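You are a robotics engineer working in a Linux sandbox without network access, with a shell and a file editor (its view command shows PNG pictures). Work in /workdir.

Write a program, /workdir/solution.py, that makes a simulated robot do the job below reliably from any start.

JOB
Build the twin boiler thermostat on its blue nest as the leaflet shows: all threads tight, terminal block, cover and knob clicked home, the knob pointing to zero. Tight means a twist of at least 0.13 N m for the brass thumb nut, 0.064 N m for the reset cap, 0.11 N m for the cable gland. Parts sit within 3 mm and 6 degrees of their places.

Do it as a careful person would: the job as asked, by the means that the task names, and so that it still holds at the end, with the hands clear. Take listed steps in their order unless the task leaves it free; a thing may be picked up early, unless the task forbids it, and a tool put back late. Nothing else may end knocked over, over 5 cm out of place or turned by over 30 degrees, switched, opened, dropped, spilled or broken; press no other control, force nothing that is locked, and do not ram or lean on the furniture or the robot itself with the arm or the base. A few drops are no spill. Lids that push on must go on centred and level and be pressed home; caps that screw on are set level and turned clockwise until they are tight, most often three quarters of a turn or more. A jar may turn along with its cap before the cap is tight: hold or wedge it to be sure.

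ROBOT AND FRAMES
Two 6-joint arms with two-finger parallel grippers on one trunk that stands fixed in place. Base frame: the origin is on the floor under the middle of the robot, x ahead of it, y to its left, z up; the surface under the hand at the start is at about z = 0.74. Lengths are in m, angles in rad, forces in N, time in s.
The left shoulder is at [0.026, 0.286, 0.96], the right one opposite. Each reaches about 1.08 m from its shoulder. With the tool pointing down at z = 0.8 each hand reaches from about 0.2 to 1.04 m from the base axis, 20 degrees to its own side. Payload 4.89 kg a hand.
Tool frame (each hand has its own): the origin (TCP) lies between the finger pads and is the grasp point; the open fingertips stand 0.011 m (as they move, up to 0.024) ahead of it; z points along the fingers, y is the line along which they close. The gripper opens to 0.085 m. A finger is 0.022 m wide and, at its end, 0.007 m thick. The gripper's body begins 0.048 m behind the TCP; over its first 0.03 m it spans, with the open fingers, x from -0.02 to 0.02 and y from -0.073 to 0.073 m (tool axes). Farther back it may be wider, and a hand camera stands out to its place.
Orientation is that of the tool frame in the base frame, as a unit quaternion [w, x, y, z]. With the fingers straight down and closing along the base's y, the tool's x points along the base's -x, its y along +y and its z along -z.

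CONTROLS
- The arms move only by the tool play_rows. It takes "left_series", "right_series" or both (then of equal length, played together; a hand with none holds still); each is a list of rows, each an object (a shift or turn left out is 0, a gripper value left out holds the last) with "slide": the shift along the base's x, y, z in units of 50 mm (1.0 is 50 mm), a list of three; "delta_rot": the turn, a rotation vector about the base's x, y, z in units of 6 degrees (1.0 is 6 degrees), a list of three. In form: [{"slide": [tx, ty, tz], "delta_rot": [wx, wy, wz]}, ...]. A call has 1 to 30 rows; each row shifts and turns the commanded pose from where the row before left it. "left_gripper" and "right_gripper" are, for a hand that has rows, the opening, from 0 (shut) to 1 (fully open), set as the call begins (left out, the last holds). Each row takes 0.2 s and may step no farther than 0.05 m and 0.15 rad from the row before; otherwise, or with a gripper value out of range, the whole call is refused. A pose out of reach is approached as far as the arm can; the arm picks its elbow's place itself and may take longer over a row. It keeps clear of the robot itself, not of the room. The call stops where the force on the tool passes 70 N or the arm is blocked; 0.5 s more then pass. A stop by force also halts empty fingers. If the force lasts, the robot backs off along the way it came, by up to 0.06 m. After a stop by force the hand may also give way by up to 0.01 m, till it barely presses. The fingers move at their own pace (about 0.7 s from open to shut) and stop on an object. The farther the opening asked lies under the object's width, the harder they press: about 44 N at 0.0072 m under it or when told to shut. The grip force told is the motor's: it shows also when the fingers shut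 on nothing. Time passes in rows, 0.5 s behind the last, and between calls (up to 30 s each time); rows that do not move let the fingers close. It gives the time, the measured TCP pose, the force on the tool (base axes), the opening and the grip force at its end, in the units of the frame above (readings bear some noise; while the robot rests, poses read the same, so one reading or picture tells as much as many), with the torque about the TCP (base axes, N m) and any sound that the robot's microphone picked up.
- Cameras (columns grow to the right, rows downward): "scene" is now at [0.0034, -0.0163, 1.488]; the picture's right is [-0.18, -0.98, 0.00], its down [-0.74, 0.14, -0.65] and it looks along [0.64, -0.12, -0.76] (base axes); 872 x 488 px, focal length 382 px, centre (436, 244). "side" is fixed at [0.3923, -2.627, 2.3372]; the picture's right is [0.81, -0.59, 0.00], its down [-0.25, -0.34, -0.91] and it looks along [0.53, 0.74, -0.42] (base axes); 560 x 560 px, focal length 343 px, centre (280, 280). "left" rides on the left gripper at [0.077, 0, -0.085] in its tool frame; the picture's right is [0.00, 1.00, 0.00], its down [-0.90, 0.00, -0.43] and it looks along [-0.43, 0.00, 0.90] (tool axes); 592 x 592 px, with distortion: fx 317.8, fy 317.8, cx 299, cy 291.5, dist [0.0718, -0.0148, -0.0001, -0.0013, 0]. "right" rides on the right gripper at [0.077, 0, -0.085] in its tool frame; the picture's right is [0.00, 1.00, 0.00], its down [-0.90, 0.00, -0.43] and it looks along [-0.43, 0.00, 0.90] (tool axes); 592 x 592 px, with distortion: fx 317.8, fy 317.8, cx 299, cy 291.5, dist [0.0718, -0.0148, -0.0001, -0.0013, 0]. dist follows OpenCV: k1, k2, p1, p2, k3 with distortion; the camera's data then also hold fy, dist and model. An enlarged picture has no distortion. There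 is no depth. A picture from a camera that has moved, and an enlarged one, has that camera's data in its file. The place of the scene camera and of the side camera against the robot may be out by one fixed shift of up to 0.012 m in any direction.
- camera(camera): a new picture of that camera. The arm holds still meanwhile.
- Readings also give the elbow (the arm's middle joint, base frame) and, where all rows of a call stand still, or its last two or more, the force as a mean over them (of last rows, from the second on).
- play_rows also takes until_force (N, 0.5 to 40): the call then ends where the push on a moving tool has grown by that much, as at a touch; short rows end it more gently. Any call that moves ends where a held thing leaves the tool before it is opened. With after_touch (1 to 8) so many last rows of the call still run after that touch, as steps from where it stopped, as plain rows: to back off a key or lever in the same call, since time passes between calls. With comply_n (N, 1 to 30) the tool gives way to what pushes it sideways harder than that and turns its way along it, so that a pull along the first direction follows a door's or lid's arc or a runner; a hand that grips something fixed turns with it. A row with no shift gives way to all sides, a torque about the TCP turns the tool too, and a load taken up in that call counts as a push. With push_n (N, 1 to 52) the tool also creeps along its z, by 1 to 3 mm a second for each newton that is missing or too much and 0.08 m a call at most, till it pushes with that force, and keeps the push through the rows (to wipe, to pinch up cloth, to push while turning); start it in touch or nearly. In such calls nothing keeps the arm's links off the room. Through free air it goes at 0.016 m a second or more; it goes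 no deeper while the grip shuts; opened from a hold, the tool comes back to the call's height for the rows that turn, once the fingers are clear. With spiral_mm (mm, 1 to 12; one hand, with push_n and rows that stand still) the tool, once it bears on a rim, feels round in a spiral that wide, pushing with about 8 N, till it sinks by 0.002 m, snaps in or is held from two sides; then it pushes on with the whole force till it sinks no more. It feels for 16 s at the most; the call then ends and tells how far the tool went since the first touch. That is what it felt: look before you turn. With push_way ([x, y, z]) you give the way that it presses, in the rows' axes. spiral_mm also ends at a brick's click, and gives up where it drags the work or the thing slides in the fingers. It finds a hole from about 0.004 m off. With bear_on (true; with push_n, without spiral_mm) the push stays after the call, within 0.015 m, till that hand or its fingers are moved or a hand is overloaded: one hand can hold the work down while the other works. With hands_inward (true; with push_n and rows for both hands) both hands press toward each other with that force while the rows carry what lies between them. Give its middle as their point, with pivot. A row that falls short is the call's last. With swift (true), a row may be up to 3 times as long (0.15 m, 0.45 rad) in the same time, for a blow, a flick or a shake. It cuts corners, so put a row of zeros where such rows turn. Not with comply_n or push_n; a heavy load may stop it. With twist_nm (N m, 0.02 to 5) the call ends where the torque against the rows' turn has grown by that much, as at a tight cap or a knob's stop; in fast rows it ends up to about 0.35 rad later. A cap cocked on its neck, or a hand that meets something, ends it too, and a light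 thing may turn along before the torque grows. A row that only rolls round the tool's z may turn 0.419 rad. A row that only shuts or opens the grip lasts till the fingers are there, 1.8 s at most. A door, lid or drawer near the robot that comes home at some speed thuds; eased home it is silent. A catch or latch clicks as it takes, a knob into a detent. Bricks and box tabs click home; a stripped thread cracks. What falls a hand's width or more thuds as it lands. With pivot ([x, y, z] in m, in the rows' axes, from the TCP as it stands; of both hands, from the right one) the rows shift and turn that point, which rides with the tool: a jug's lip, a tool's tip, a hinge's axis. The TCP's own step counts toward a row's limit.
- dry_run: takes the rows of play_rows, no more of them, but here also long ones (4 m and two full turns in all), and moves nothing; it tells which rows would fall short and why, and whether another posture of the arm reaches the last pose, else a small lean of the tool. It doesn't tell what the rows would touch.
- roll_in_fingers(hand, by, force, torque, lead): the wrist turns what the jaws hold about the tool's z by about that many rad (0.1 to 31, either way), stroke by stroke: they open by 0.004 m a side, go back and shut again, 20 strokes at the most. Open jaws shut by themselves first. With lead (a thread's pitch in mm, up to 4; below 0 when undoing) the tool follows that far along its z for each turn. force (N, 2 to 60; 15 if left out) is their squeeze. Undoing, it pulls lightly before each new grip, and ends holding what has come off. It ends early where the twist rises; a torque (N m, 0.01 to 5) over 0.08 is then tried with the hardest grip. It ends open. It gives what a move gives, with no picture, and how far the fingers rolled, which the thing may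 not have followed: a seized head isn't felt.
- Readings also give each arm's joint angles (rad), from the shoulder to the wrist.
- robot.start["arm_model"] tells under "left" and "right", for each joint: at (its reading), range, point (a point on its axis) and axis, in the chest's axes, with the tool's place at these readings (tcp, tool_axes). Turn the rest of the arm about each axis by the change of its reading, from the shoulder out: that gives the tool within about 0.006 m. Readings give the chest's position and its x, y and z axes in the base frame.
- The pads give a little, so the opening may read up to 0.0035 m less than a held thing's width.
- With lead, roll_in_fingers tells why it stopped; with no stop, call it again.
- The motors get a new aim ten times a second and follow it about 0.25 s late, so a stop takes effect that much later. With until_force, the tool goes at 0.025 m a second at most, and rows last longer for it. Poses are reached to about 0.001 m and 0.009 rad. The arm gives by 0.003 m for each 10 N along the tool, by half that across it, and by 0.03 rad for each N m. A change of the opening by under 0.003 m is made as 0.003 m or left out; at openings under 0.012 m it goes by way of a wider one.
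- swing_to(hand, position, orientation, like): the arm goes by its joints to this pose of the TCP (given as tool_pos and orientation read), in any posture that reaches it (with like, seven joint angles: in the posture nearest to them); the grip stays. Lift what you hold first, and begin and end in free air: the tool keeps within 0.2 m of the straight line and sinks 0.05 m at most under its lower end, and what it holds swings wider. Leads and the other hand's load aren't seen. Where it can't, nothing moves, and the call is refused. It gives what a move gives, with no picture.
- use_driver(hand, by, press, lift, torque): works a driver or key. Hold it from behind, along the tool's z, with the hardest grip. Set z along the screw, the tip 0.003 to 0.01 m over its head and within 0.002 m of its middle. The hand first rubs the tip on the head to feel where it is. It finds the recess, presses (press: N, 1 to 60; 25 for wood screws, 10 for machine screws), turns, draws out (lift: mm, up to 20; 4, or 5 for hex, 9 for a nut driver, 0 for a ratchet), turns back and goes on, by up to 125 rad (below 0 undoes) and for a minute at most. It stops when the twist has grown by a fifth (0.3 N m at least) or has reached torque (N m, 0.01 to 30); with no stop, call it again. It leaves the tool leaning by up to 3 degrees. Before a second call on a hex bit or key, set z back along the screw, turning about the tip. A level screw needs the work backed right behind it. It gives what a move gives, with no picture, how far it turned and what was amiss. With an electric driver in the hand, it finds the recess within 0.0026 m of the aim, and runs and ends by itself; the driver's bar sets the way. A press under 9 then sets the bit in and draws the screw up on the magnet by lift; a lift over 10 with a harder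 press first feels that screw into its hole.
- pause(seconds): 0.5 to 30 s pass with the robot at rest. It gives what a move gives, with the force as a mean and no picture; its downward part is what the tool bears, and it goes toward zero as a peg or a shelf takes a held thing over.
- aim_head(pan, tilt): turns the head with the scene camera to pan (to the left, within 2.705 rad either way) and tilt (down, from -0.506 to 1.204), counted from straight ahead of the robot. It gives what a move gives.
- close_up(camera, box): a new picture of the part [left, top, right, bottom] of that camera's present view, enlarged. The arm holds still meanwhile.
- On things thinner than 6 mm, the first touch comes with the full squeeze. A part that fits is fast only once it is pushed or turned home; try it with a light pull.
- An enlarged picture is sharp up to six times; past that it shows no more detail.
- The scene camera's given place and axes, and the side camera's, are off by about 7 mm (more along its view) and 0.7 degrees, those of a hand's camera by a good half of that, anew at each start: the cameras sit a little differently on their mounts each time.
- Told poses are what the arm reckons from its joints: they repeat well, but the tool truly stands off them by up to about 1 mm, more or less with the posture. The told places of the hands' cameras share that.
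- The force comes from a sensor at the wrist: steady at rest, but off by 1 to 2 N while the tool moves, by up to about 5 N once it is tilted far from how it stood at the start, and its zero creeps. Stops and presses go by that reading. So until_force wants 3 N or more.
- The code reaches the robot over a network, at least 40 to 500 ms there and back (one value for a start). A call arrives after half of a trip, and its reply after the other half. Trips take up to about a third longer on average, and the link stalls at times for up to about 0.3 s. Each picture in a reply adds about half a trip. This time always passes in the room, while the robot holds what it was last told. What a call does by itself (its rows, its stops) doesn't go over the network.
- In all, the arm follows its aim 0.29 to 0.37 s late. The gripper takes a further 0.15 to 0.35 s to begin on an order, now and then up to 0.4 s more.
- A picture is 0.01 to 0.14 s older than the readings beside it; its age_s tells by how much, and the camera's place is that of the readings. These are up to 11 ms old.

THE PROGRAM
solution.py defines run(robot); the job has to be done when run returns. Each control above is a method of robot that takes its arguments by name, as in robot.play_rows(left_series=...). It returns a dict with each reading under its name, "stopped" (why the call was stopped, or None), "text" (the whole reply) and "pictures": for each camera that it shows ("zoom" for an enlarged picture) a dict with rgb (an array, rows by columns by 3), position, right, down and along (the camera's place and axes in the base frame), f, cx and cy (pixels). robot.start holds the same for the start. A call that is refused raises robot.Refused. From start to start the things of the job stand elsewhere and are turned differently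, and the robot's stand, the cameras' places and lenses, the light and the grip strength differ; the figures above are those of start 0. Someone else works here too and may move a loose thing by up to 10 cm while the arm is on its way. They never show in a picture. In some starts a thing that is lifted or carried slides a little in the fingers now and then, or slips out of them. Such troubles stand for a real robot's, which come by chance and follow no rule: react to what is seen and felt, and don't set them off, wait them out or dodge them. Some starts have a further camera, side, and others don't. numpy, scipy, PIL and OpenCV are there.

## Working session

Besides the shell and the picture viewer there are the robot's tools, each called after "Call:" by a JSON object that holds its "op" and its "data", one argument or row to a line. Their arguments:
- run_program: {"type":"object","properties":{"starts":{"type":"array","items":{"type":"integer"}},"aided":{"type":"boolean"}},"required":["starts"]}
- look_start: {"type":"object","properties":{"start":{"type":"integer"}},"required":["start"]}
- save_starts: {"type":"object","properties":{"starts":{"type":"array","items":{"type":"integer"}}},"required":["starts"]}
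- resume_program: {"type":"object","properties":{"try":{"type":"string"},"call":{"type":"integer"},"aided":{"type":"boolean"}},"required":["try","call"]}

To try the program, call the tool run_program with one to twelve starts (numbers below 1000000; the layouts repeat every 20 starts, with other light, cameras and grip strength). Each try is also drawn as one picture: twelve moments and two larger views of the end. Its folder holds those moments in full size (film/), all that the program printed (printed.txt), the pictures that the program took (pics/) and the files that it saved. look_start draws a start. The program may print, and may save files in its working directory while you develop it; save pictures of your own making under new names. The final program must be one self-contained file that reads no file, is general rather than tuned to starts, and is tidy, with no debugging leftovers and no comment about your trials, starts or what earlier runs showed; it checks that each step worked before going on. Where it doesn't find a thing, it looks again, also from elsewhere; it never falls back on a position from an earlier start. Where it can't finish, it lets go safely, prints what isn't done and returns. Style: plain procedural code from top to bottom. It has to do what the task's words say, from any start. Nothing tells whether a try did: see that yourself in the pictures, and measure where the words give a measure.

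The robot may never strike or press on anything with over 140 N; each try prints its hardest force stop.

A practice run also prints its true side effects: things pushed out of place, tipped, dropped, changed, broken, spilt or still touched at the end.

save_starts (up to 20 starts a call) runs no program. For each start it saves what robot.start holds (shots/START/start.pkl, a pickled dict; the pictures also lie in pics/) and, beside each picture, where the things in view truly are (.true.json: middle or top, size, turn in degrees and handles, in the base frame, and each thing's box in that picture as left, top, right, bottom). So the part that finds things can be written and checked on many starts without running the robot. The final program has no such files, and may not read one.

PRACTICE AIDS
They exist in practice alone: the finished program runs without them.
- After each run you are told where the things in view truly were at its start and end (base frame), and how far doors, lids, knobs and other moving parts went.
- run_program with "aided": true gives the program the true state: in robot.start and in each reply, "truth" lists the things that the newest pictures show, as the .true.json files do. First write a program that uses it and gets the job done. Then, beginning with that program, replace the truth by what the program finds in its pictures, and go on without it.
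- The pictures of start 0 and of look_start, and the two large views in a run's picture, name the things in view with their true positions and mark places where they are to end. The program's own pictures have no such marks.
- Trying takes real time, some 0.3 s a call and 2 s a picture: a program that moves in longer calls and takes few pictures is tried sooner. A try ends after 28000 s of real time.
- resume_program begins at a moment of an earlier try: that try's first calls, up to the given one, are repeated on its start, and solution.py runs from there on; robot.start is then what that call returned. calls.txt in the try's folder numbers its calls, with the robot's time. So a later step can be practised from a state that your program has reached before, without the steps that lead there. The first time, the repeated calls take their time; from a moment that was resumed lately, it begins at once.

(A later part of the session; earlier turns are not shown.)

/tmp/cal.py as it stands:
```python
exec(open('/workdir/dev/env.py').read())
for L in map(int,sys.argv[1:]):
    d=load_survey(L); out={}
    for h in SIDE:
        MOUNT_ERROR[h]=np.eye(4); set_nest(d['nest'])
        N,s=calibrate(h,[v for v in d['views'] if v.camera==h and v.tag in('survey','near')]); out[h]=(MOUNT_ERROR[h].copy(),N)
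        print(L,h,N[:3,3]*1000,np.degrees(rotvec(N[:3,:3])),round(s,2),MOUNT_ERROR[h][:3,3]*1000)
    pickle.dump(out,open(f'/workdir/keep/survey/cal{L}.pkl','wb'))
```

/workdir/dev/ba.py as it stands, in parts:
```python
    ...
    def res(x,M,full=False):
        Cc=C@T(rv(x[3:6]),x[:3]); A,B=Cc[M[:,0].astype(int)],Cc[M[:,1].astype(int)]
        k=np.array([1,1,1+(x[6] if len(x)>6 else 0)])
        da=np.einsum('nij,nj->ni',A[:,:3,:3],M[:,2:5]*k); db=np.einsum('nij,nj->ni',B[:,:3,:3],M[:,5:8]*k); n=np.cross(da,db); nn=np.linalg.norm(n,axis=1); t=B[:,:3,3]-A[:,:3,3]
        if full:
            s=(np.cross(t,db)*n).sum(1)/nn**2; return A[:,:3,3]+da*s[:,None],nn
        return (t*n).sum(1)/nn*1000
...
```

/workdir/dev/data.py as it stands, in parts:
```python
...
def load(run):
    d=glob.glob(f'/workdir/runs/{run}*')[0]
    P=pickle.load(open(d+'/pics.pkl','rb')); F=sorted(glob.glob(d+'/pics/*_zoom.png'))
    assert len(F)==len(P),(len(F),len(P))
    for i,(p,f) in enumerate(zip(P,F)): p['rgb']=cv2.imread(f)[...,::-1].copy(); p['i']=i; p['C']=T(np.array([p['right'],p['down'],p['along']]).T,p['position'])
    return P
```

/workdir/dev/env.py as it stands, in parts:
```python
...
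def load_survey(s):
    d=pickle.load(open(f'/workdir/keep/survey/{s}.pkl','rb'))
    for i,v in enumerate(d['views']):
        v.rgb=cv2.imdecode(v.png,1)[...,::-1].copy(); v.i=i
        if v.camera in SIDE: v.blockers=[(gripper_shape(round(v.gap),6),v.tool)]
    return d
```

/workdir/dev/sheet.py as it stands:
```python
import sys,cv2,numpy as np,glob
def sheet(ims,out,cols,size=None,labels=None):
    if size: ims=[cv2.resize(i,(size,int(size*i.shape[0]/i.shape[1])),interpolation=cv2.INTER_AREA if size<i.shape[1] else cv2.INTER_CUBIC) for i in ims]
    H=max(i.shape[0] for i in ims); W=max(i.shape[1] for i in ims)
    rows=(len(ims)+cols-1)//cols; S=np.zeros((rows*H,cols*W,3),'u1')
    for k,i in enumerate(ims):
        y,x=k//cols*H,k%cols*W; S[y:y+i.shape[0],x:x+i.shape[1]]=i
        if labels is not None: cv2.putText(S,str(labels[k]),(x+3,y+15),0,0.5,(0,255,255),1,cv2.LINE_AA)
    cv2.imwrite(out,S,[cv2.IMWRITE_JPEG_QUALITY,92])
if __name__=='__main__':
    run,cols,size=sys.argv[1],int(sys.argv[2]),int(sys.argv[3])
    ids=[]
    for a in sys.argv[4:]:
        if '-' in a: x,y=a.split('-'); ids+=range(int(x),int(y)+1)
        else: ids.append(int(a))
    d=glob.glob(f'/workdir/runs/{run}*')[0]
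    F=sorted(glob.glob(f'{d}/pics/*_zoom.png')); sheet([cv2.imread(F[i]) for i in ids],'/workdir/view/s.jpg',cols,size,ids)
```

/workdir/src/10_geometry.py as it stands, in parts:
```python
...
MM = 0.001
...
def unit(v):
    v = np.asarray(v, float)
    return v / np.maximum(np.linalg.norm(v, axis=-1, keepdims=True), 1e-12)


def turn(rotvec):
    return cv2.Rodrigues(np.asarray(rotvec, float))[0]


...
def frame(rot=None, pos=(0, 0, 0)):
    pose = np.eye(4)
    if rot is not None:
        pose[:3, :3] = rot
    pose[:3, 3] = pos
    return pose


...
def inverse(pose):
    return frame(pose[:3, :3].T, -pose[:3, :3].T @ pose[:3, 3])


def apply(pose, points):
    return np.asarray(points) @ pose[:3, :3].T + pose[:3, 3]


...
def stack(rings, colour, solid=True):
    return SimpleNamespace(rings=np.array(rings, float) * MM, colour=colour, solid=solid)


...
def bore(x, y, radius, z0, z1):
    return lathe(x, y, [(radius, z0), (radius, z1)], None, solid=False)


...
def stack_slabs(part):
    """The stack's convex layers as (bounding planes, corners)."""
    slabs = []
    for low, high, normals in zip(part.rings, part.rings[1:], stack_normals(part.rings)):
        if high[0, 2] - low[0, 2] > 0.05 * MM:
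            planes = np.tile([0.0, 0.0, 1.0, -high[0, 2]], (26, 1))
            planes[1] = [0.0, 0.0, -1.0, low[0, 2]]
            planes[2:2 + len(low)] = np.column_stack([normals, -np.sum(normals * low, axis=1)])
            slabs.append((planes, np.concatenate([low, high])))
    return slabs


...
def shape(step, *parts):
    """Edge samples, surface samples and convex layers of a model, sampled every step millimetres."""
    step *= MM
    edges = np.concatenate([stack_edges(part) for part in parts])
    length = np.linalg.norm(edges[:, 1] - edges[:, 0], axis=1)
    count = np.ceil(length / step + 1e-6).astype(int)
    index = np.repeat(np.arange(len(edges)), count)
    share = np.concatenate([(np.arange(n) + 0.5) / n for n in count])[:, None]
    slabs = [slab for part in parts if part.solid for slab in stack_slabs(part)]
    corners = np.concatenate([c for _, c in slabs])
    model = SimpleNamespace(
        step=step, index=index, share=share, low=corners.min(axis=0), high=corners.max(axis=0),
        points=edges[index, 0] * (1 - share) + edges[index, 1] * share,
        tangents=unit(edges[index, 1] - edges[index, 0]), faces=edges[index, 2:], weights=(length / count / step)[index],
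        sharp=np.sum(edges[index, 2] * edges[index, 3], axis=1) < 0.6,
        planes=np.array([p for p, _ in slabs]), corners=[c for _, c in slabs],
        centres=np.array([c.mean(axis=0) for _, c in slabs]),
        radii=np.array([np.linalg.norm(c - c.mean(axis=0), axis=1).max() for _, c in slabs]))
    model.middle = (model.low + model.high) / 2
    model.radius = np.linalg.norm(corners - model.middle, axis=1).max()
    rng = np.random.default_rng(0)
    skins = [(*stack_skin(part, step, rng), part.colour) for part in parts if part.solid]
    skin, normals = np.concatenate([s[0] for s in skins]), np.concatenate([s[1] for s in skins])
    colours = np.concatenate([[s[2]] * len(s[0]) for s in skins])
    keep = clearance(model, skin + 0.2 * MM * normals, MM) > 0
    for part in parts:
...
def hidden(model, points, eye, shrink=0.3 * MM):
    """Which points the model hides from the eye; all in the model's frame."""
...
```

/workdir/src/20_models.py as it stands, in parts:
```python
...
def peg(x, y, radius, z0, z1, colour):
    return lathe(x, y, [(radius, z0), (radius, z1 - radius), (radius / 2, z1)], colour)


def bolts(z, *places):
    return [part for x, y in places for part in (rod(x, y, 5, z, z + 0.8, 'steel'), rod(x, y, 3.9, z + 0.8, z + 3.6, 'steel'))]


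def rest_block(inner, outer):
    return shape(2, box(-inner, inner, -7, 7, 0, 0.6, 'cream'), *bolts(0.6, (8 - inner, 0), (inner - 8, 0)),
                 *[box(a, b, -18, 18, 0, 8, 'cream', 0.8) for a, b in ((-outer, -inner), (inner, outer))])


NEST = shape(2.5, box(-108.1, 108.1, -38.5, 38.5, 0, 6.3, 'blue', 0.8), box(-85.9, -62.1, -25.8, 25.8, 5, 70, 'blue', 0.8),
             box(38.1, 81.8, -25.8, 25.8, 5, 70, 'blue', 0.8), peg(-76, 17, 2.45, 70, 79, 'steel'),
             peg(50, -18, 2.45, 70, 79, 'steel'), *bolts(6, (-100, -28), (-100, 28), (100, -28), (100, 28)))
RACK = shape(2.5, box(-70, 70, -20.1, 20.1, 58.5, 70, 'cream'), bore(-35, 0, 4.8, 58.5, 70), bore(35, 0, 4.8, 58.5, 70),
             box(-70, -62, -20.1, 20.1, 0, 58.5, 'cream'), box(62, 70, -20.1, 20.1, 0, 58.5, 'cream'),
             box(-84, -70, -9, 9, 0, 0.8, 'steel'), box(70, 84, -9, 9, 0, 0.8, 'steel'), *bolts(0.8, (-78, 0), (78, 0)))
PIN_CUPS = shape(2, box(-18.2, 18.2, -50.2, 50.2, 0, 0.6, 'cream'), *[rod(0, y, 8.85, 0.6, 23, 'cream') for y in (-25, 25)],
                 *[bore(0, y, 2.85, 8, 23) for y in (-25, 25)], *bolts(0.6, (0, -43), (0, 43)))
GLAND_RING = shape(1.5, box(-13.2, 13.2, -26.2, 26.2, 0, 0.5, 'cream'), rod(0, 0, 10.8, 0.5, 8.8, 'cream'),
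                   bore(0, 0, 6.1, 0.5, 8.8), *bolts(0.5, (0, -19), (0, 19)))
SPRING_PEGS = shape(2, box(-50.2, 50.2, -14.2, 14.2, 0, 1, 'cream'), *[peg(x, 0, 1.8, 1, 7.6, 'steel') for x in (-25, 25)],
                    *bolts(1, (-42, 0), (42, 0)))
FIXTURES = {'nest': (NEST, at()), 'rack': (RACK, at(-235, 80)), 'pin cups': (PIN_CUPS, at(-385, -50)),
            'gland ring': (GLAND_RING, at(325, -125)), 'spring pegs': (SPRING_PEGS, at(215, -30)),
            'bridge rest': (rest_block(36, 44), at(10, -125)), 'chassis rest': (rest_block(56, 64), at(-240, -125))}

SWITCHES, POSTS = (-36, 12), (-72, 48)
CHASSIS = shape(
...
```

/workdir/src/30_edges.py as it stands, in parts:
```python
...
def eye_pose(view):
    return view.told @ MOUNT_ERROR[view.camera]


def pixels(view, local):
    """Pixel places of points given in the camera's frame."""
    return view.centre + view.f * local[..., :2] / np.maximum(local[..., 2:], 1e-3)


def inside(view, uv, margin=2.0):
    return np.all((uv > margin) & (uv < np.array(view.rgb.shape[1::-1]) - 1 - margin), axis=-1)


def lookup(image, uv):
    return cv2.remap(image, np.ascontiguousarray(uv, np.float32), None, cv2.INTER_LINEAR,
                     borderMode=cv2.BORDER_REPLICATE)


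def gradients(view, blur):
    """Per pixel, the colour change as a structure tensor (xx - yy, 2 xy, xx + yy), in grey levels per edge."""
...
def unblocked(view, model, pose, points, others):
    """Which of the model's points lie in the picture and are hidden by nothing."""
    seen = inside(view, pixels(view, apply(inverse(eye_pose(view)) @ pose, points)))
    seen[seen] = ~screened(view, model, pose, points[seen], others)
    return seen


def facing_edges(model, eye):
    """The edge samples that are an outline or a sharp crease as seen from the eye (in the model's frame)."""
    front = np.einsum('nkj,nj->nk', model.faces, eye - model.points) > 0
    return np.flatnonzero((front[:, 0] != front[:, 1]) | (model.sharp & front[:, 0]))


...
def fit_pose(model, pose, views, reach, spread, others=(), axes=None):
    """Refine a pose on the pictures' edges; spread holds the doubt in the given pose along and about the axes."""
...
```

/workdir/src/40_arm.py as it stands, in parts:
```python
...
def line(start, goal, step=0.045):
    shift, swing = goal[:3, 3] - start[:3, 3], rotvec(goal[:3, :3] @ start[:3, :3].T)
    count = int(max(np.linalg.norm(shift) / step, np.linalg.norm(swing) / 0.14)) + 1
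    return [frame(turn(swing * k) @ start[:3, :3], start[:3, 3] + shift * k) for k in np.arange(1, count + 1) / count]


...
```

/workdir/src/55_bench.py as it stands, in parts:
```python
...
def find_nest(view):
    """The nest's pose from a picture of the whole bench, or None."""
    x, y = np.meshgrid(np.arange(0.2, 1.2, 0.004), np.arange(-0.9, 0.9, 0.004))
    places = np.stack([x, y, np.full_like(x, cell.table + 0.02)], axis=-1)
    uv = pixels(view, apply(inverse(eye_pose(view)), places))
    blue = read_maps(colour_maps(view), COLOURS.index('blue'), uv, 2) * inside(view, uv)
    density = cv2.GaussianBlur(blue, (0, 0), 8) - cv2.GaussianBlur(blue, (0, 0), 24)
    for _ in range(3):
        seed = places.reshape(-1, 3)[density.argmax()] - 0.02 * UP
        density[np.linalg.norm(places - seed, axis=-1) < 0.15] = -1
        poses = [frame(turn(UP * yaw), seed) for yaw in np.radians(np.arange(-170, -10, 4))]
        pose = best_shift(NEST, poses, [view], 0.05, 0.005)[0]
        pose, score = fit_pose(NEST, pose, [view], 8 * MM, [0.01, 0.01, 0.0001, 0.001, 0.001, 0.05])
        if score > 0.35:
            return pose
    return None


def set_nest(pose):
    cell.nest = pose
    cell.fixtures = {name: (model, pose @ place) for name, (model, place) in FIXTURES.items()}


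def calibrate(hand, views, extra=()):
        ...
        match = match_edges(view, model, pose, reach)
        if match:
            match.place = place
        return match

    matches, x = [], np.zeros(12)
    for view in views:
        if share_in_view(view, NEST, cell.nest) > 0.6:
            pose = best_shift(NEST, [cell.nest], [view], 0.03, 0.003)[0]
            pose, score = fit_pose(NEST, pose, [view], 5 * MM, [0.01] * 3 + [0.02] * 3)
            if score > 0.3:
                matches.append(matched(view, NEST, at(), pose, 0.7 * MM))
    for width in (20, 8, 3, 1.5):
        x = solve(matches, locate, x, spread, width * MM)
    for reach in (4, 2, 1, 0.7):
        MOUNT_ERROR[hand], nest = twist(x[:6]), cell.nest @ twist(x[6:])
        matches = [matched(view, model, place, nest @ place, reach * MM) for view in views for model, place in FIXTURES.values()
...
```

```bash
cd /workdir; export OMP_NUM_THREADS=1 OPENBLAS_NUM_THREADS=1
cp /tmp/cal.py dev/cal.py
python3 - <<'E'
s=open('/workdir/src/10_geometry.py').read()
s=s.replace("slabs.append((planes, np.concatenate([low, high])))","slabs.append((planes, np.concatenate([low, high]), part.colour))")
s=s.replace('as (bounding planes, corners)."""','as (bounding planes, corners, colour)."""')
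s=s.replace("""    slabs = [slab for part in parts if part.solid for slab in stack_slabs(part)]
    corners = np.concatenate([c for _, c in slabs])
""","""    planes, slabs, paints = zip(*[slab for part in parts if part.solid for slab in stack_slabs(part)])
    corners = np.concatenate(slabs)
""")
s=s.replace("""        planes=np.array([p for p, _ in slabs]), corners=[c for _, c in slabs],
        centres=np.array([c.mean(axis=0) for _, c in slabs]),
        radii=np.array([np.linalg.norm(c - c.mean(axis=0), axis=1).max() for _, c in slabs]))""","""        planes=np.array(planes), slabs=slabs, paints=paints, corners=corners, templates={},
        centres=np.array([c.mean(axis=0) for c in slabs]),
        radii=np.array([np.linalg.norm(c - c.mean(axis=0), axis=1).max() for c in slabs]))""")
open('/workdir/src/10_geometry.py','w').write(s)
E
grep -n "corners" src/[2-9]*.py
cat > src/50_find.py <<'E'


# ---------------------------------------------------------------- searching pictures for a model

DIRECTIONS = 8
COLOURS = ('blue', 'red', 'green', 'brass', 'copper', 'cream', 'white', 'grey', 'steel', 'dark')


def edge_maps(view, slack):
    """For each direction of edge, how clearly one runs within slack pixels; shrunk by half the slack."""
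    if ('edges', slack) not in view.cache:
        tensor, size, maps = gradients(view, 0.8 if slack <= 2 else 1.5), 2 * slack - 1, []
        for a in 2 * np.pi * np.arange(DIRECTIONS) / DIRECTIONS:
            power = np.maximum(tensor @ np.float32([1.8 * np.cos(a), 1.8 * np.sin(a), -0.8]), 0)
            clear = cv2.dilate(power / (power + 15 ** 2), np.ones((size, size)))[::slack // 2, ::slack // 2]
            maps.append(cv2.blur(clear, (3, 3)) - 0.5 * cv2.blur(clear, (15, 15)))
        view.cache['edges', slack] = np.array(maps, np.float16)
    return view.cache['edges', slack]


def colour_maps(view):
    if 'colours' not in view.cache:
        soft = np.log(cv2.blur(view.rgb, (2, 2))[::2, ::2].astype(np.float32) + 8)
        blue = np.clip((soft[..., 2] - soft[..., 0] - 0.3) * 4, 0, 1)
        view.cache['colours'] = np.array([blue if c == 'blue' else 0 * blue for c in COLOURS], np.float16)
    return view.cache['colours']


def spread_directions(count):
    height, around = 1 - (2 * np.arange(count) + 1) / count, np.pi * (3 - np.sqrt(5)) * np.arange(count)
    return np.column_stack([np.sqrt(1 - height ** 2) * np.cos(around), np.sqrt(1 - height ** 2) * np.sin(around), height])


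SIGHTS = spread_directions(200)


def template(model, sight):
    """Evenly spread edge samples and surface samples that show from one of the standard directions."""
    if sight not in model.templates:
        eye = model.middle + SIGHTS[sight] * (0.3 + model.radius)
        edges = facing_edges(model, eye)
        edges = edges[~hidden(model, model.points[edges], eye)]
        lengths = np.cumsum(model.weights[edges] * np.linalg.norm(np.cross(model.tangents[edges], SIGHTS[sight]), axis=1))
        skin = np.flatnonzero(model.normals @ SIGHTS[sight] > 0.25)
        skin = skin[::len(skin) // 300 + 1]
        skin = skin[~hidden(model, model.skin[skin], eye)]
        model.templates[sight] = np.concatenate([edges[np.searchsorted(lengths, (np.arange(120) + 0.5) / 120 * lengths[-1])],
                                                 skin[np.linspace(0, len(skin) - 1, 60).astype(int)]])
    return model.templates[sight]


def summed(maps, layers, uv, offsets, valid, shrink):
    """Sums over each row of valid samples, with the samples moved by each of the pixel offsets."""
    def flat(points):
        cells = np.floor(points / shrink + 0.5).astype(np.int32)
        return cells[..., 1] * maps.shape[2] + cells[..., 0]
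    places = (layers * maps[0].size + flat(uv)).astype(np.int32)
    return np.column_stack([np.sum(maps.take(places + offset, mode='clip') * valid, axis=1, dtype=np.float32)
                            for offset in flat(offsets)])


def scan(model, poses, views, shifts, slack):
    """How well the model's edges and colours agree with the pictures, for each of the poses under each small shift."""
    sums, counts = np.zeros((2, len(poses), len(shifts))), np.zeros((2, len(poses), 1))
    paints = np.argmax(model.colours[:, None] == COLOURS, axis=1)
    for view in views:
        local = inverse(eye_pose(view)) @ poses
        middles = local[:, :3, :3] @ model.middle + local[:, :3, 3]
        near = np.flatnonzero(inside(view, pixels(view, middles), -0.5 * model.radius * view.f / 0.4) & (middles[:, 2] > 0.05))
        if not len(near):
            continue
        rots, origins, middle = local[near, :3, :3].transpose(0, 2, 1), local[near, None, :3, 3], middles[near].mean(axis=0)
        sights, which = np.unique(np.argmin(np.einsum('nij,nj->ni', rots, middles[near]) @ SIGHTS.T, axis=1), return_inverse=True)
        edges, skin = np.split(np.array([template(model, sight) for sight in sights])[which], [120], axis=1)
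        points = model.points[edges] @ rots + origins
        on_edges, on_skin = pixels(view, points), pixels(view, model.skin[skin] @ rots + origins)
        along = pixels(view, points + 0.1 * MM * model.tangents[edges] @ rots) - on_edges
        bins = np.round(np.arctan2(-along[..., 0], along[..., 1]) / np.pi * DIRECTIONS).astype(int) % DIRECTIONS
        offsets = pixels(view, middle + shifts @ eye_pose(view)[:3, :3]) - pixels(view, middle)
        width = 2 ** int(np.clip(np.round(np.log2(slack * view.f / middle[2])), 1, 5))
        for i, (maps, layers, uv, shrink) in enumerate([(edge_maps(view, width), bins, on_edges, width // 2),
                                                        (colour_maps(view), paints[skin], on_skin, 2)]):
            valid = inside(view, uv)
            sums[i, near] += summed(maps, layers, uv, offsets, valid, shrink) / valid.shape[1]
            counts[i, near, 0] += valid.mean(axis=1)
    return np.sum(sums / (counts + 0.3), axis=0)


def square_of_shifts(radius, step, heights=(0.0,)):
    steps = np.arange(-round(radius / step), round(radius / step) + 1) * step
    return np.array([(x, y, z) for x in steps for y in steps for z in heights])


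def best_shifts(model, poses, views, shifts, slack):
    """Each pose under its best shift, with its score; the best first."""
    poses = np.array(poses)
    scores = scan(model, poses, views, shifts, slack)
    poses[:, :3, 3] += shifts[scores.argmax(axis=1)]
    ranks = np.argsort(-scores.max(axis=1))
    return poses[ranks], scores.max(axis=1)[ranks]


def best_shift(model, poses, views, radius, step):
    return best_shifts(model, poses, views, square_of_shifts(radius, step), 0.7 * step)[0][0]


def share_in_view(view, model, pose):
    local = apply(inverse(eye_pose(view)) @ pose, model.cloud[::len(model.cloud) // 40 + 1])
    return np.mean(inside(view, pixels(view, local)))
E
cat > /tmp/a.py <<'E'
exec(open('/workdir/dev/env.py').read())
for L in (0,3,12,16):
    d=load_survey(L)
    print(L,len(d['truth']))
import collections
for L in range(20):
    T=json.load(open(f'/workdir/shots/{L}/pics/000_scene.true.json'))['things']
    print(L,[(t['name'].split()[-1],t['tilt'],int(round(t['centre'][2]*1000-740))) for t in T if t.get('tilt',0)>1 and not (t['tilt']==77 and t['centre'][2]<.752)])
E
python3 /tmp/a.py
```

```text
0 0
3 0
12 16
16 16
0 [('chassis', 10, 40), ('bridge', 5, 25)]
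1 [('chassis', 5, 40), ('cover', 90, 29)]
2 [('bridge', 8, 28), ('cover', 90, 29)]
3 [('sensor', 7, 46)]
4 [('bridge', 29, 24)]
5 [('chassis', 5, 41), ('bridge', 7, 20)]
6 [('sensor', 86, 16)]
7 [('bridge', 7, 27)]
8 [('sensor', 84, 15)]
9 [('sensor', 75, 18), ('cover', 90, 29)]
10 [('chassis', 4, 35), ('bridge', 4, 23)]
11 [('sensor', 70, 15)]
12 [('chassis', 4, 42)]
13 [('cover', 90, 29)]
14 [('chassis', 13, 41)]
15 [('chassis', 9, 40), ('bridge', 4, 22), ('cover', 90, 29)]
16 [('bridge', 22, 23)]
17 [('chassis', 8, 41), ('nut', 4, 6)]
18 [('bridge', 7, 27)]
19 [('chassis', 11, 40), ('sensor', 77, 19), ('bridge', 13, 25)]
```

```bash
cd /workdir; export OMP_NUM_THREADS=1 OPENBLAS_NUM_THREADS=1
sed -i 's/pose = best_shift(NEST, poses, \[view\], 0.05, 0.005)\[0\]/pose = best_shift(NEST, poses, [view], 0.05, 0.005)/; s/pose = best_shift(NEST, \[cell.nest\], \[view\], 0.03, 0.003)\[0\]/pose = best_shift(NEST, [cell.nest], [view], 0.03, 0.003)/' src/55_bench.py
cat >> dev/env.py <<'E'
def survey(L):
    d=load_survey(L); cal=pickle.load(open(f'/workdir/keep/survey/cal{L}.pkl','rb'))
    for h in cal: MOUNT_ERROR[h]=cal[h][0]
    N=cal['right'][1].copy(); N[:3,3]=(N[:3,3]+cal['left'][1][:3,3])/2; set_nest(N); cell.table=N[2,3]
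    d['vs']=[v for v in d['views'] if v.tag in('survey','near')]
    d['truth']=json.load(open(f'/workdir/shots/{L}/pics/000_scene.true.json'))['things']
    return d
LAYOUTS=(0,1,2,3,4,5,6,7,8,9,12,16)
E
cat > /tmp/a.py <<'E'
exec(open('/workdir/dev/env.py').read())
M={'chassis':CHASSIS,'sensor':SENSOR,'deck':DECK,'pin':PIN,'blade':BLADE,'spring':SPRING,'bridge':BRIDGE,'bezel':BEZEL,'block':TERMINAL,'nut':NUT,'cover':COVER,'gland':GLAND,'cap':CAP,'knob':KNOB}
for L in map(int,sys.argv[1:]):
    t0=time.time(); d=survey(L); vs=d['vs']; found=[]; msg=[]
    for t in d['truth']:
        k=t['name'].split()[-1]
        if k not in M or 'centre' not in t: continue
        m=M[k]; tl=np.radians(t['tilt'])
        R=[turn(UP*a)@turn([0,tl,0])@turn(UP*b) for a in (np.radians(np.arange(0,360,10)) if tl>.03 else [0]) for b in [0] ]
        R=[r@turn(UP*b) for r in R for b in ([0] if k=='sensor' else np.radians(np.arange(0,360,10)))]
        P=np.array([frame(r,t['centre']-r@m.middle) for r in R])
        V=[v for v in vs if share_in_view(v,m,P[0])>.5]
        p=best_shifts(m,P,V,np.zeros((1,3)),3*MM)[0][0]
        p,s=fit_pose(m,p,V,3*MM,[.003]*3+[.1]*3,list(cell.fixtures.values())); found.append((k,m,p)); msg.append(f'{k} {s:.2f} {np.linalg.norm(apply(p,m.middle)-t["centre"])*1000:.1f}')
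    print(L,round(time.time()-t0),'; '.join(msg))
    items=[(k,m,p) for k,(m,p) in cell.fixtures.items()]+found; rows=[]
    for v in vs:
        soft=cv2.blur(v.rgb,(2,2)).astype(np.float32)
        for k,m,p in items:
            if share_in_view(v,m,p)<.2: continue
            loc=inverse(eye_pose(v))@p; eye=inverse(loc)[:3,3]
            i=np.flatnonzero(dot(m.normals,unit(eye-m.skin))>.4); i=i[::len(i)//300+1]
            i=i[unblocked(v,m,p,m.skin[i],[(a,b) for _,a,b in items if b is not p])]
            if len(i):
                c=lookup(soft,pixels(v,apply(loc,m.skin[i]))[None])[0]
                rows+=[(v.i,v.camera,k,str(n),*x) for n,x in zip(m.colours[i],c)]
    pickle.dump((rows,[(k,p) for k,m,p in found]),open(f'/tmp/col{L}.pkl','wb'))
E
(python3 /tmp/a.py 0 1 2 3 4 5 > /tmp/o1 2>&1 &  python3 /tmp/a.py 6 7 8 9 12 16 > /tmp/o2 2>&1; wait); cat /tmp/o1 /tmp/o2
```

```text
0 12 chassis 0.46 2.3; sensor 0.36 2.4; deck 0.71 2.0; pin 0.70 2.2; blade 0.48 2.0; spring 0.43 2.6; sensor 0.39 2.8; deck 0.47 2.3; pin 0.68 2.1; blade 0.54 2.0; spring 0.43 2.3; bridge 0.44 3.2; bezel 0.64 2.7; block 0.68 1.8; nut 0.16 2.5; nut 0.42 2.6
1 11 chassis 0.39 2.2; sensor 0.54 2.2; deck 0.74 2.0; blade 0.54 1.5; spring 0.62 1.7; sensor 0.33 2.0; deck 0.61 1.4; pin 0.56 1.4; blade 0.57 1.6; spring 0.51 2.2; bridge 0.49 1.6; bezel 0.71 1.6; block 0.72 1.9; nut 0.40 2.3; nut 0.48 2.1; cover 0.51 1.8
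2 10 chassis 0.45 2.5; sensor 0.42 2.0; deck 0.45 2.1; pin 0.56 2.0; blade 0.54 2.0; spring 0.46 2.1; sensor 0.48 2.3; deck 0.51 1.9; pin 0.74 2.0; spring 0.58 2.2; bridge 0.48 1.9; bezel 0.76 2.5; block 0.73 2.1; nut 0.67 2.2; nut 0.54 1.7; cover 0.59 2.2
3 9 chassis 0.42 2.1; sensor 0.42 1.7; deck 0.46 1.0; pin 0.59 1.8; blade 0.54 2.5; spring 0.45 2.0; sensor 0.40 1.3; deck 0.46 1.0; pin 0.73 1.9; blade 0.57 2.1; spring 0.48 1.5; bridge 0.52 0.7; bezel 0.35 1.6; block 0.75 1.3; nut 0.68 1.3; nut 0.52 0.7
4 10 chassis 0.50 2.1; sensor 0.41 1.2; deck 0.73 1.8; pin 0.79 1.8; blade 0.57 1.3; spring 0.41 1.5; sensor 0.40 2.2; deck 0.75 1.7; pin 0.73 1.9; blade 0.57 2.1; spring 0.48 1.6; bridge 0.44 1.1; bezel 0.62 2.4; block 0.76 0.9; nut 0.61 1.4; nut 0.67 1.4
5 9 chassis 0.40 0.9; sensor 0.50 1.8; deck 0.69 1.2; pin 0.81 1.5; blade 0.52 1.9; spring 0.51 1.0; sensor 0.43 1.2; deck 0.72 1.2; pin 0.53 1.2; blade 0.56 1.5; spring 0.44 1.2; bridge 0.45 0.8; bezel 0.65 1.6; block 0.60 0.9; nut 0.58 1.4; nut 0.52 1.2
6 11 chassis 0.47 2.6; sensor 0.41 2.4; deck 0.59 1.6; pin 0.48 1.5; blade 0.48 2.1; spring 0.45 1.5; sensor 0.38 2.2; deck 0.52 1.7; pin 0.59 1.5; blade 0.48 0.9; spring 0.51 1.2; bridge 0.49 1.3; bezel 0.55 2.2; block 0.64 1.7; nut 0.64 1.9; nut 0.62 1.3
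7 10 chassis 0.48 1.8; sensor 0.41 1.8; deck 0.69 1.1; pin 0.67 1.6; blade 0.51 1.8; spring 0.45 1.8; sensor 0.55 1.4; deck 0.66 1.8; pin 0.60 1.6; blade 0.55 1.7; spring 0.49 1.6; bridge 0.45 2.0; bezel 0.62 2.0; block 0.55 1.6; nut 0.56 1.8; nut 0.52 1.6
8 9 chassis 0.47 2.2; sensor 0.46 1.4; deck 0.74 1.8; pin 0.68 1.5; blade 0.60 1.7; spring 0.47 2.3; sensor 0.38 1.8; deck 0.39 0.6; pin 0.61 2.0; blade 0.53 1.7; spring 0.53 1.7; bridge 0.44 1.3; bezel 0.75 2.3; block 0.70 1.7; nut 0.61 1.5; nut 0.65 1.8
9 11 chassis 0.46 1.7; sensor 0.45 2.6; deck 0.49 1.6; blade 0.52 1.8; spring 0.51 0.7; sensor 0.40 1.1; deck 0.64 1.8; blade 0.56 1.7; spring 0.48 1.1; bridge 0.47 0.9; bezel 0.29 1.0; block 0.64 2.0; nut 0.44 1.4; nut 0.62 1.6; cover 0.48 1.5; knob 0.56 1.9
12 7 chassis 0.50 1.9; sensor 0.45 2.2; deck 0.60 1.7; pin 0.66 1.6; blade 0.52 1.6; spring 0.50 2.0; sensor 0.57 1.0; deck 0.57 1.5; pin 0.60 1.5; blade 0.45 2.0; spring 0.45 1.9; bridge 0.56 1.3; bezel 0.59 2.5; block 0.68 1.7; nut 0.49 1.5; nut 0.57 1.8
16 9 chassis 0.43 2.3; sensor 0.48 2.3; deck 0.58 2.2; pin 0.63 2.4; blade 0.40 3.0; spring 0.57 2.1; sensor 0.42 1.8; deck 0.60 1.8; pin 0.63 2.5; blade 0.46 1.8; spring 0.41 2.0; bridge 0.46 2.1; bezel 0.62 2.3; block 0.55 1.6; nut 0.63 1.4; nut 0.51 1.6
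```

```bash
cd /workdir; export OMP_NUM_THREADS=1 OPENBLAS_NUM_THREADS=1
cat > /tmp/a.py <<'E'
exec(open('/workdir/dev/env.py').read())
M={'chassis':CHASSIS,'sensor':SENSOR,'deck':DECK,'pin':PIN,'blade':BLADE,'spring':SPRING,'bridge':BRIDGE,'bezel':BEZEL,'block':TERMINAL,'nut':NUT,'cover':COVER,'gland':GLAND,'cap':CAP,'knob':KNOB}
import collections
G=collections.defaultdict(list)
for L in LAYOUTS:
    d=survey(L); rows,found=pickle.load(open(f'/tmp/col{L}.pkl','rb'))
    T=[t for t in d['truth'] if t['name'].split()[-1] in M and 'centre' in t]
    res=np.array([apply(p,M[k].middle)-t['centre'] for (k,p),t in zip(found,T)])*1000
    msg=f'{L} res {np.median(res,0)}'
    for h in SIDE:
        R=[r for r in rows if r[1]==h]; C=np.array([r[4:] for r in R]); lab=np.array([r[3] for r in R]); kind=np.array([r[2] for r in R]); vi=np.array([r[0] for r in R])
        cr=C[(lab=='cream')&(C.max(1)<250)&(C.min(1)>90)]; w=np.median(cr/cr[:,1:2],0); br=np.median(C[lab=='cream'],0)[1]
        tab=np.concatenate([v.rgb[::20,::20].reshape(-1,3) for v in d['vs'] if v.camera==h and v.tag=='survey']).astype(float)
        msg+=f' | {h} w {w} cream {br:.0f} table {np.median(tab,0)}'
        C=C/w
        for k,n in set(zip(kind,lab)): G[n if n not in('blue',) else k].append(C[(kind==k)&(lab==n)])
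        G['table'].append(tab/w)
    print(msg)
ims=[]
for n,C in G.items():
    C=np.log(np.concatenate(C)+8); a=C[:,0]-C[:,1]; b=C[:,2]-C[:,1]; l=C.mean(1)
    def H(x,y,xr,yr):
        h=np.histogram2d(y,x,(160,160),(yr,xr))[0][::-1]; h=np.log1p(h/h.max()*100); im=cv2.applyColorMap((h/h.max()*255).astype('u1'),cv2.COLORMAP_INFERNO); im=cv2.resize(im,(320,320),interpolation=0)
        for t in np.arange(-3,7,.5):
            X=int((t-xr[0])/(xr[1]-xr[0])*320); Y=int((yr[1]-t)/(yr[1]-yr[0])*320); c=(200,200,200) if t==0 else (70,70,70); cv2.line(im,(X,0),(X,320),c); cv2.line(im,(0,Y),(320,Y),c)
        return im
    ims.append((n,H(a,b,(-1.25,1.75),(-1.5,1.5)))); print(n,'a',np.percentile(a,[5,25,50,75,95]),'b',np.percentile(b,[5,25,50,75,95]),'l',np.exp(np.percentile(l,[5,25,50,75,95])).round())
sheet([i for _,i in ims],'/workdir/view/s.jpg',4,None,[n for n,_ in ims])
E
python3 /tmp/a.py
```

```text
0 res [ 1.035  0.802 -1.738] | left w [1.081 1.    0.835] cream 209 table [81. 87. 64.] | right w [1.071 1.    0.839] cream 204 table [80. 89. 65.]
1 res [ 0.543 -0.009 -1.685] | left w [1.019 1.    0.852] cream 254 table [ 94. 110.  82.] | right w [1.002 1.    0.876] cream 246 table [ 88. 106.  80.]
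2 res [-0.234  1.175 -1.611] | left w [1.105 1.    0.836] cream 225 table [89. 95. 71.] | right w [1.061 1.    0.869] cream 209 table [76. 86. 64.]
3 res [ 0.541  0.436 -1.184] | left w [1.064 1.    0.873] cream 236 table [ 94. 102.  77.] | right w [1.009 1.    0.907] cream 243 table [ 99. 116.  92.]
4 res [-0.009  0.454 -1.204] | left w [1.003 1.    0.92 ] cream 183 table [60. 72. 59.] | right w [1.021 1.    0.907] cream 217 table [76. 90. 70.]
5 res [ 0.179 -0.475 -0.92 ] | left w [1.038 1.    0.869] cream 228 table [79. 91. 69.] | right w [1.074 1.    0.868] cream 193 table [72. 80. 59.]
6 res [-0.219 -0.318 -1.417] | left w [1.027 1.    0.879] cream 223 table [83. 97. 73.] | right w [1.027 1.    0.899] cream 227 table [84. 98. 75.]
7 res [ 0.838  0.25  -1.411] | left w [1.04  1.    0.891] cream 160 table [53. 62. 48.] | right w [1.036 1.    0.884] cream 175 table [57. 68. 50.]
8 res [-0.615 -0.014 -1.339] | left w [1.063 1.    0.851] cream 215 table [84. 92. 69.] | right w [1.052 1.    0.892] cream 225 table [ 90.5 100.   79. ]
9 res [-0.438  0.707 -0.168] | left w [1.01  1.    0.805] cream 231 table [80. 93. 64.] | right w [1.066 1.    0.817] cream 199 table [76. 83. 57.]
12 res [-0.247 -0.655 -1.323] | left w [1.037 1.    0.889] cream 210 table [74. 84. 67.] | right w [1.025 1.    0.916] cream 223 table [81. 94. 74.]
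16 res [-0.187 -0.407 -1.969] | left w [1.152 1.    0.817] cream 208 table [73. 76. 54.] | right w [1.051 1.    0.86 ] cream 210 table [75. 86. 64.]
steel a [-0.151 -0.068 -0.044 -0.021  0.012] b [-0.171  0.011  0.063  0.098  0.149] l [ 50.  88. 124. 181. 267.]
green a [-1.019 -0.85  -0.727 -0.58  -0.341] b [-0.645 -0.536 -0.458 -0.37  -0.227] l [ 40.  53.  66.  84. 114.]
dark a [-0.404 -0.171 -0.047  0.005  0.115] b [-0.281  0.005  0.127  0.423  0.648] l [ 20.  51.  74. 102. 148.]
brass a [-0.049  0.034  0.133  0.182  0.215] b [-0.988 -0.711 -0.622 -0.458 -0.035] l [ 33.  65. 107. 150. 241.]
cream a [-0.049 -0.015 -0.002  0.009  0.033] b [-0.103 -0.023  0.003  0.021  0.078] l [ 96. 177. 221. 246. 267.]
copper a [0.057 0.344 0.476 0.575 0.985] b [-0.798 -0.511 -0.414 -0.301 -0.085] l [ 30.  57.  90. 128. 213.]
red a [0.382 0.723 0.843 0.956 1.087] b [-0.312 -0.222 -0.166 -0.12  -0.063] l [ 37.  56.  90. 117. 138.]
nest a [-0.523 -0.422 -0.393 -0.369 -0.332] b [0.365 0.413 0.441 0.485 0.649] l [ 35.  61. 105. 132. 170.]
table a [-0.392 -0.187 -0.148 -0.078  0.007] b [-0.224 -0.164 -0.119 -0.028  0.156] l [ 33.  71.  89. 114. 227.]
block a [-0.736 -0.581 -0.483 -0.36  -0.151] b [0.308 0.579 0.679 0.736 0.824] l [ 40.  60.  96. 118. 157.]
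grey a [-0.074 -0.046 -0.035 -0.029 -0.022] b [0.049 0.078 0.089 0.099 0.13 ] l [ 55.  93. 175. 199. 225.]
white a [-0.066 -0.055 -0.05  -0.041 -0.024] b [-0.042  0.09   0.101  0.12   0.128] l [ 54. 176. 217. 233. 247.]
```

View /workdir/view/s.jpg

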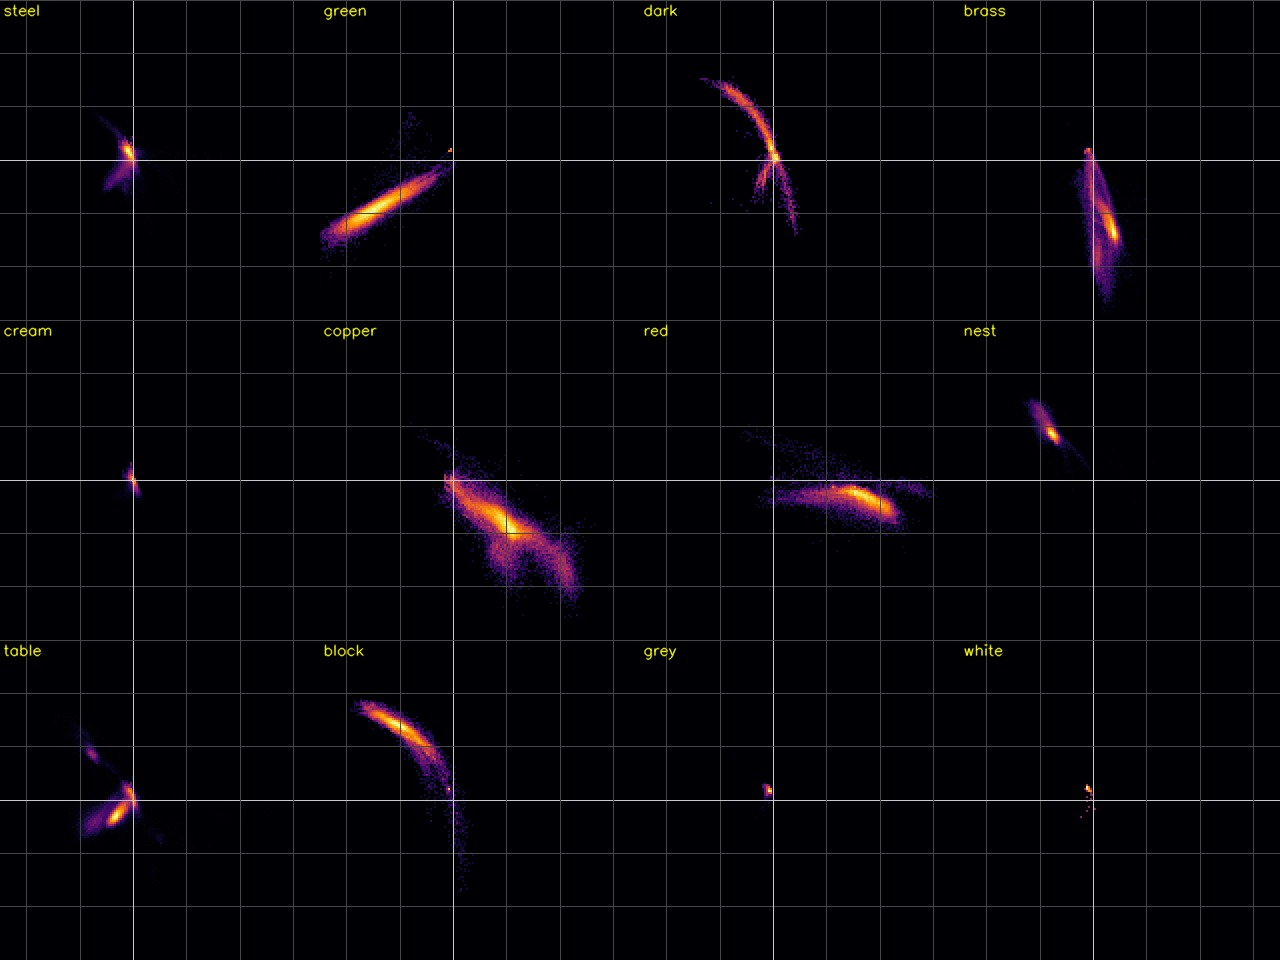

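```bash
cd /workdir; export OMP_NUM_THREADS=1 OPENBLAS_NUM_THREADS=1
cat > /tmp/a.py <<'E'
exec(open('/workdir/dev/env.py').read())
import collections
G=collections.defaultdict(list)
for L in LAYOUTS:
    cal=pickle.load(open(f'/workdir/keep/survey/cal{L}.pkl','rb')); z=(cal['left'][1][2,3]+cal['right'][1][2,3])/2
    rows,found=pickle.load(open(f'/tmp/col{L}.pkl','rb'))
    for k,p in found:
        if p[2,2]>.998: G[k].append([(p[2,3]-z)*1000,p[2,3]*1000-740])
for k,v in G.items(): print(k,len(v),np.median(v,0),np.std(v,0))
E
python3 /tmp/a.py
```

```text
deck 24 [-2.193 -1.613] [0.512 0.445]
pin 21 [-2.189 -1.733] [0.455 0.457]
blade 22 [-1.868 -1.244] [0.616 0.517]
spring 23 [-1.576 -1.206] [0.372 0.676]
bezel 12 [-1.935 -1.49 ] [0.244 0.488]
block 12 [-1.747 -1.357] [0.402 0.709]
nut 20 [-1.733 -1.251] [0.325 0.554]
bridge 6 [-1.737 -0.862] [4.305 4.342]
chassis 8 [7.583 8.194] [2.803 2.897]
knob 1 [-1.591  0.072] [0. 0.]
```

```bash
cd /workdir; export OMP_NUM_THREADS=1 OPENBLAS_NUM_THREADS=1
python3 - <<'E'
s=open('/workdir/src/20_models.py').read()
a=s.index('def rest_block'); b=s.index('FIXTURES =')
s=s[:a]+'''def rest_block(inner, outer):
    return shape(2, box(-inner, inner, -7, 7, 0, 2.5, 'cream'), *bolts(2.5, (8 - inner, 0), (inner - 8, 0)),
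                 *[box(a, b, -18, 18, 0, 10, 'cream', 0.8) for a, b in ((-outer, -inner), (inner, outer))])


NEST = shape(2.5, box(-108.1, 108.1, -38.5, 38.5, 0, 8.2, 'blue', 0.8), box(-85.9, -62.1, -25.8, 25.8, 7, 72, 'blue', 0.8),
             box(38.1, 81.8, -25.8, 25.8, 7, 72, 'blue', 0.8), peg(-76, 17, 2.45, 72, 81, 'steel'),
             peg(50, -18, 2.45, 72, 81, 'steel'), *bolts(8, (-100, -28), (-100, 28), (100, -28), (100, 28)))
RACK = shape(2.5, box(-70, 70, -20.1, 20.1, 60.3, 72, 'cream'), bore(-35, 0, 4.8, 60.3, 72), bore(35, 0, 4.8, 60.3, 72),
             box(-70, -62, -20.1, 20.1, 0, 60.3, 'cream'), box(62, 70, -20.1, 20.1, 0, 60.3, 'cream'),
             box(-84, -70, -9, 9, 0, 2.6, 'steel'), box(70, 84, -9, 9, 0, 2.6, 'steel'), *bolts(2.6, (-78, 0), (78, 0)))
PIN_CUPS = shape(2, box(-18.2, 18.2, -50.2, 50.2, 0, 2.5, 'cream'), *[rod(0, y, 8.85, 2.5, 25, 'cream') for y in (-25, 25)],
                 *[bore(0, y, 2.85, 10, 25) for y in (-25, 25)], *bolts(2.5, (0, -43), (0, 43)))
GLAND_RING = shape(1.5, box(-13.2, 13.2, -26.2, 26.2, 0, 2.3, 'cream'), rod(0, 0, 10.8, 2.3, 10.7, 'cream'),
                   bore(0, 0, 6.1, 2.3, 10.7), *bolts(2.3, (0, -19), (0, 19)))
SPRING_PEGS = shape(2, box(-50.2, 50.2, -14.2, 14.2, 0, 2.8, 'cream'), *[peg(x, 0, 1.8, 2.8, 9.5, 'steel') for x in (-25, 25)],
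                    *bolts(2.8, (-42, 0), (42, 0)))
LEAFLET = shape(6, stack([[(-216, 0, 0), (216, 0, 0), (216, 290, 0), (-216, 290, 0)],
                          [(-216, 145, 272), (216, 145, 272), (216, 148, 272), (-216, 148, 272)]], 'cream'))
BACK_PANEL = shape(12, box(-640, 640, 485, 500, 0, 700, 'cream'))
BENCH_LOW, BENCH_HIGH = np.array([-0.64, -0.21]), np.array([0.64, 0.485])
'''+s[b:]
open('/workdir/src/20_models.py','w').write(s)
E
(python3 dev/cal.py 0 1 2 3 4 5 > /tmp/o1 &  python3 dev/cal.py 6 7 8 9 12 16 > /tmp/o2; wait); cat /tmp/o1 /tmp/o2
```

```text
0 left [671.604 -99.861 739.745] [  0.047   0.029 -89.96 ] 0.56 [ 2.099  2.601 -2.381]
0 right [670.359 -98.439 739.926] [  0.075   0.007 -89.964] 0.55 [ 2.294  0.556 -1.85 ]
1 left [620.666 -50.571 740.246] [ -0.065   0.03  -89.941] 0.55 [ 2.758 -2.215  6.169]
1 right [620.276 -49.58  739.673] [ -0.033  -0.036 -90.033] 0.55 [ 1.691 -1.4   -3.936]
2 left [670.216 -48.364 740.437] [  0.004   0.025 -89.968] 0.48 [1.578 0.238 4.085]
2 right [669.183 -49.637 739.395] [ -0.003   0.    -89.991] 0.59 [ 2.333  0.287 -1.263]
3 left [621.687 -49.494 740.138] [  0.035   0.021 -89.966] 0.5 [ 5.735  0.62  -3.109]
3 right [619.819 -49.766 739.903] [  0.003   0.    -90.015] 0.6 [-5.772 -1.892  4.151]
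4 left [720.737 -48.815 740.273] [  0.01    0.03  -89.989] 0.55 [-0.018 -1.402 -0.956]
4 right [719.236 -50.159 740.035] [ -0.024  -0.006 -90.006] 0.6 [ 2.462  0.604 -2.146]
5 left [619.722  49.    740.166] [ -0.033   0.036 -89.985] 0.49 [ 0.404 -4.716  5.945]
5 right [620.601  50.27  740.149] [  0.004  -0.014 -90.036] 0.49 [-0.218  0.683 -6.667]
6 left [619.252  50.244 739.853] [ -0.009   0.015 -90.003] 0.53 [-0.04  -1.299 -0.043]
6 right [620.146  49.106 740.251] [  0.006  -0.015 -90.043] 0.59 [ 2.483 -0.831  2.072]
7 left [621.335 -49.709 740.23 ] [  0.017   0.038 -89.981] 0.42 [-1.323  0.331  9.631]
7 right [620.055 -49.981 739.901] [  0.028  -0.009 -90.024] 0.49 [ 0.866  3.89  -8.7  ]
8 left [618.996  50.295 740.143] [ -0.009   0.022 -90.012] 0.52 [-2.54   0.859  6.51 ]
8 right [620.629  49.289 740.268] [  0.014  -0.014 -89.989] 0.58 [ 4.508 -0.595  0.444]
9 left [720.822 -98.765 740.511] [ -0.001   0.03  -89.992] 0.54 [3.076 1.077 6.538]
9 right [718.857 -99.788 741.476] [  0.015   0.013 -90.033] 0.57 [ 1.883 -2.231  0.371]
12 left [ 613.996 -473.174  740.035] [   0.001    0.    -135.042] 0.49 [1.541 0.653 4.603]
12 right [ 615.398 -474.022  739.936] [  -0.028    0.028 -134.961] 0.54 [-1.218  2.553  2.472]
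16 left [770.293 -99.816 740.163] [ -0.026  -0.009 -90.049] 0.51 [-2.422 -3.327  5.812]
16 right [ 768.967 -100.609  740.117] [ -0.016   0.013 -90.066] 0.51 [-1.682  0.748  0.979]
```

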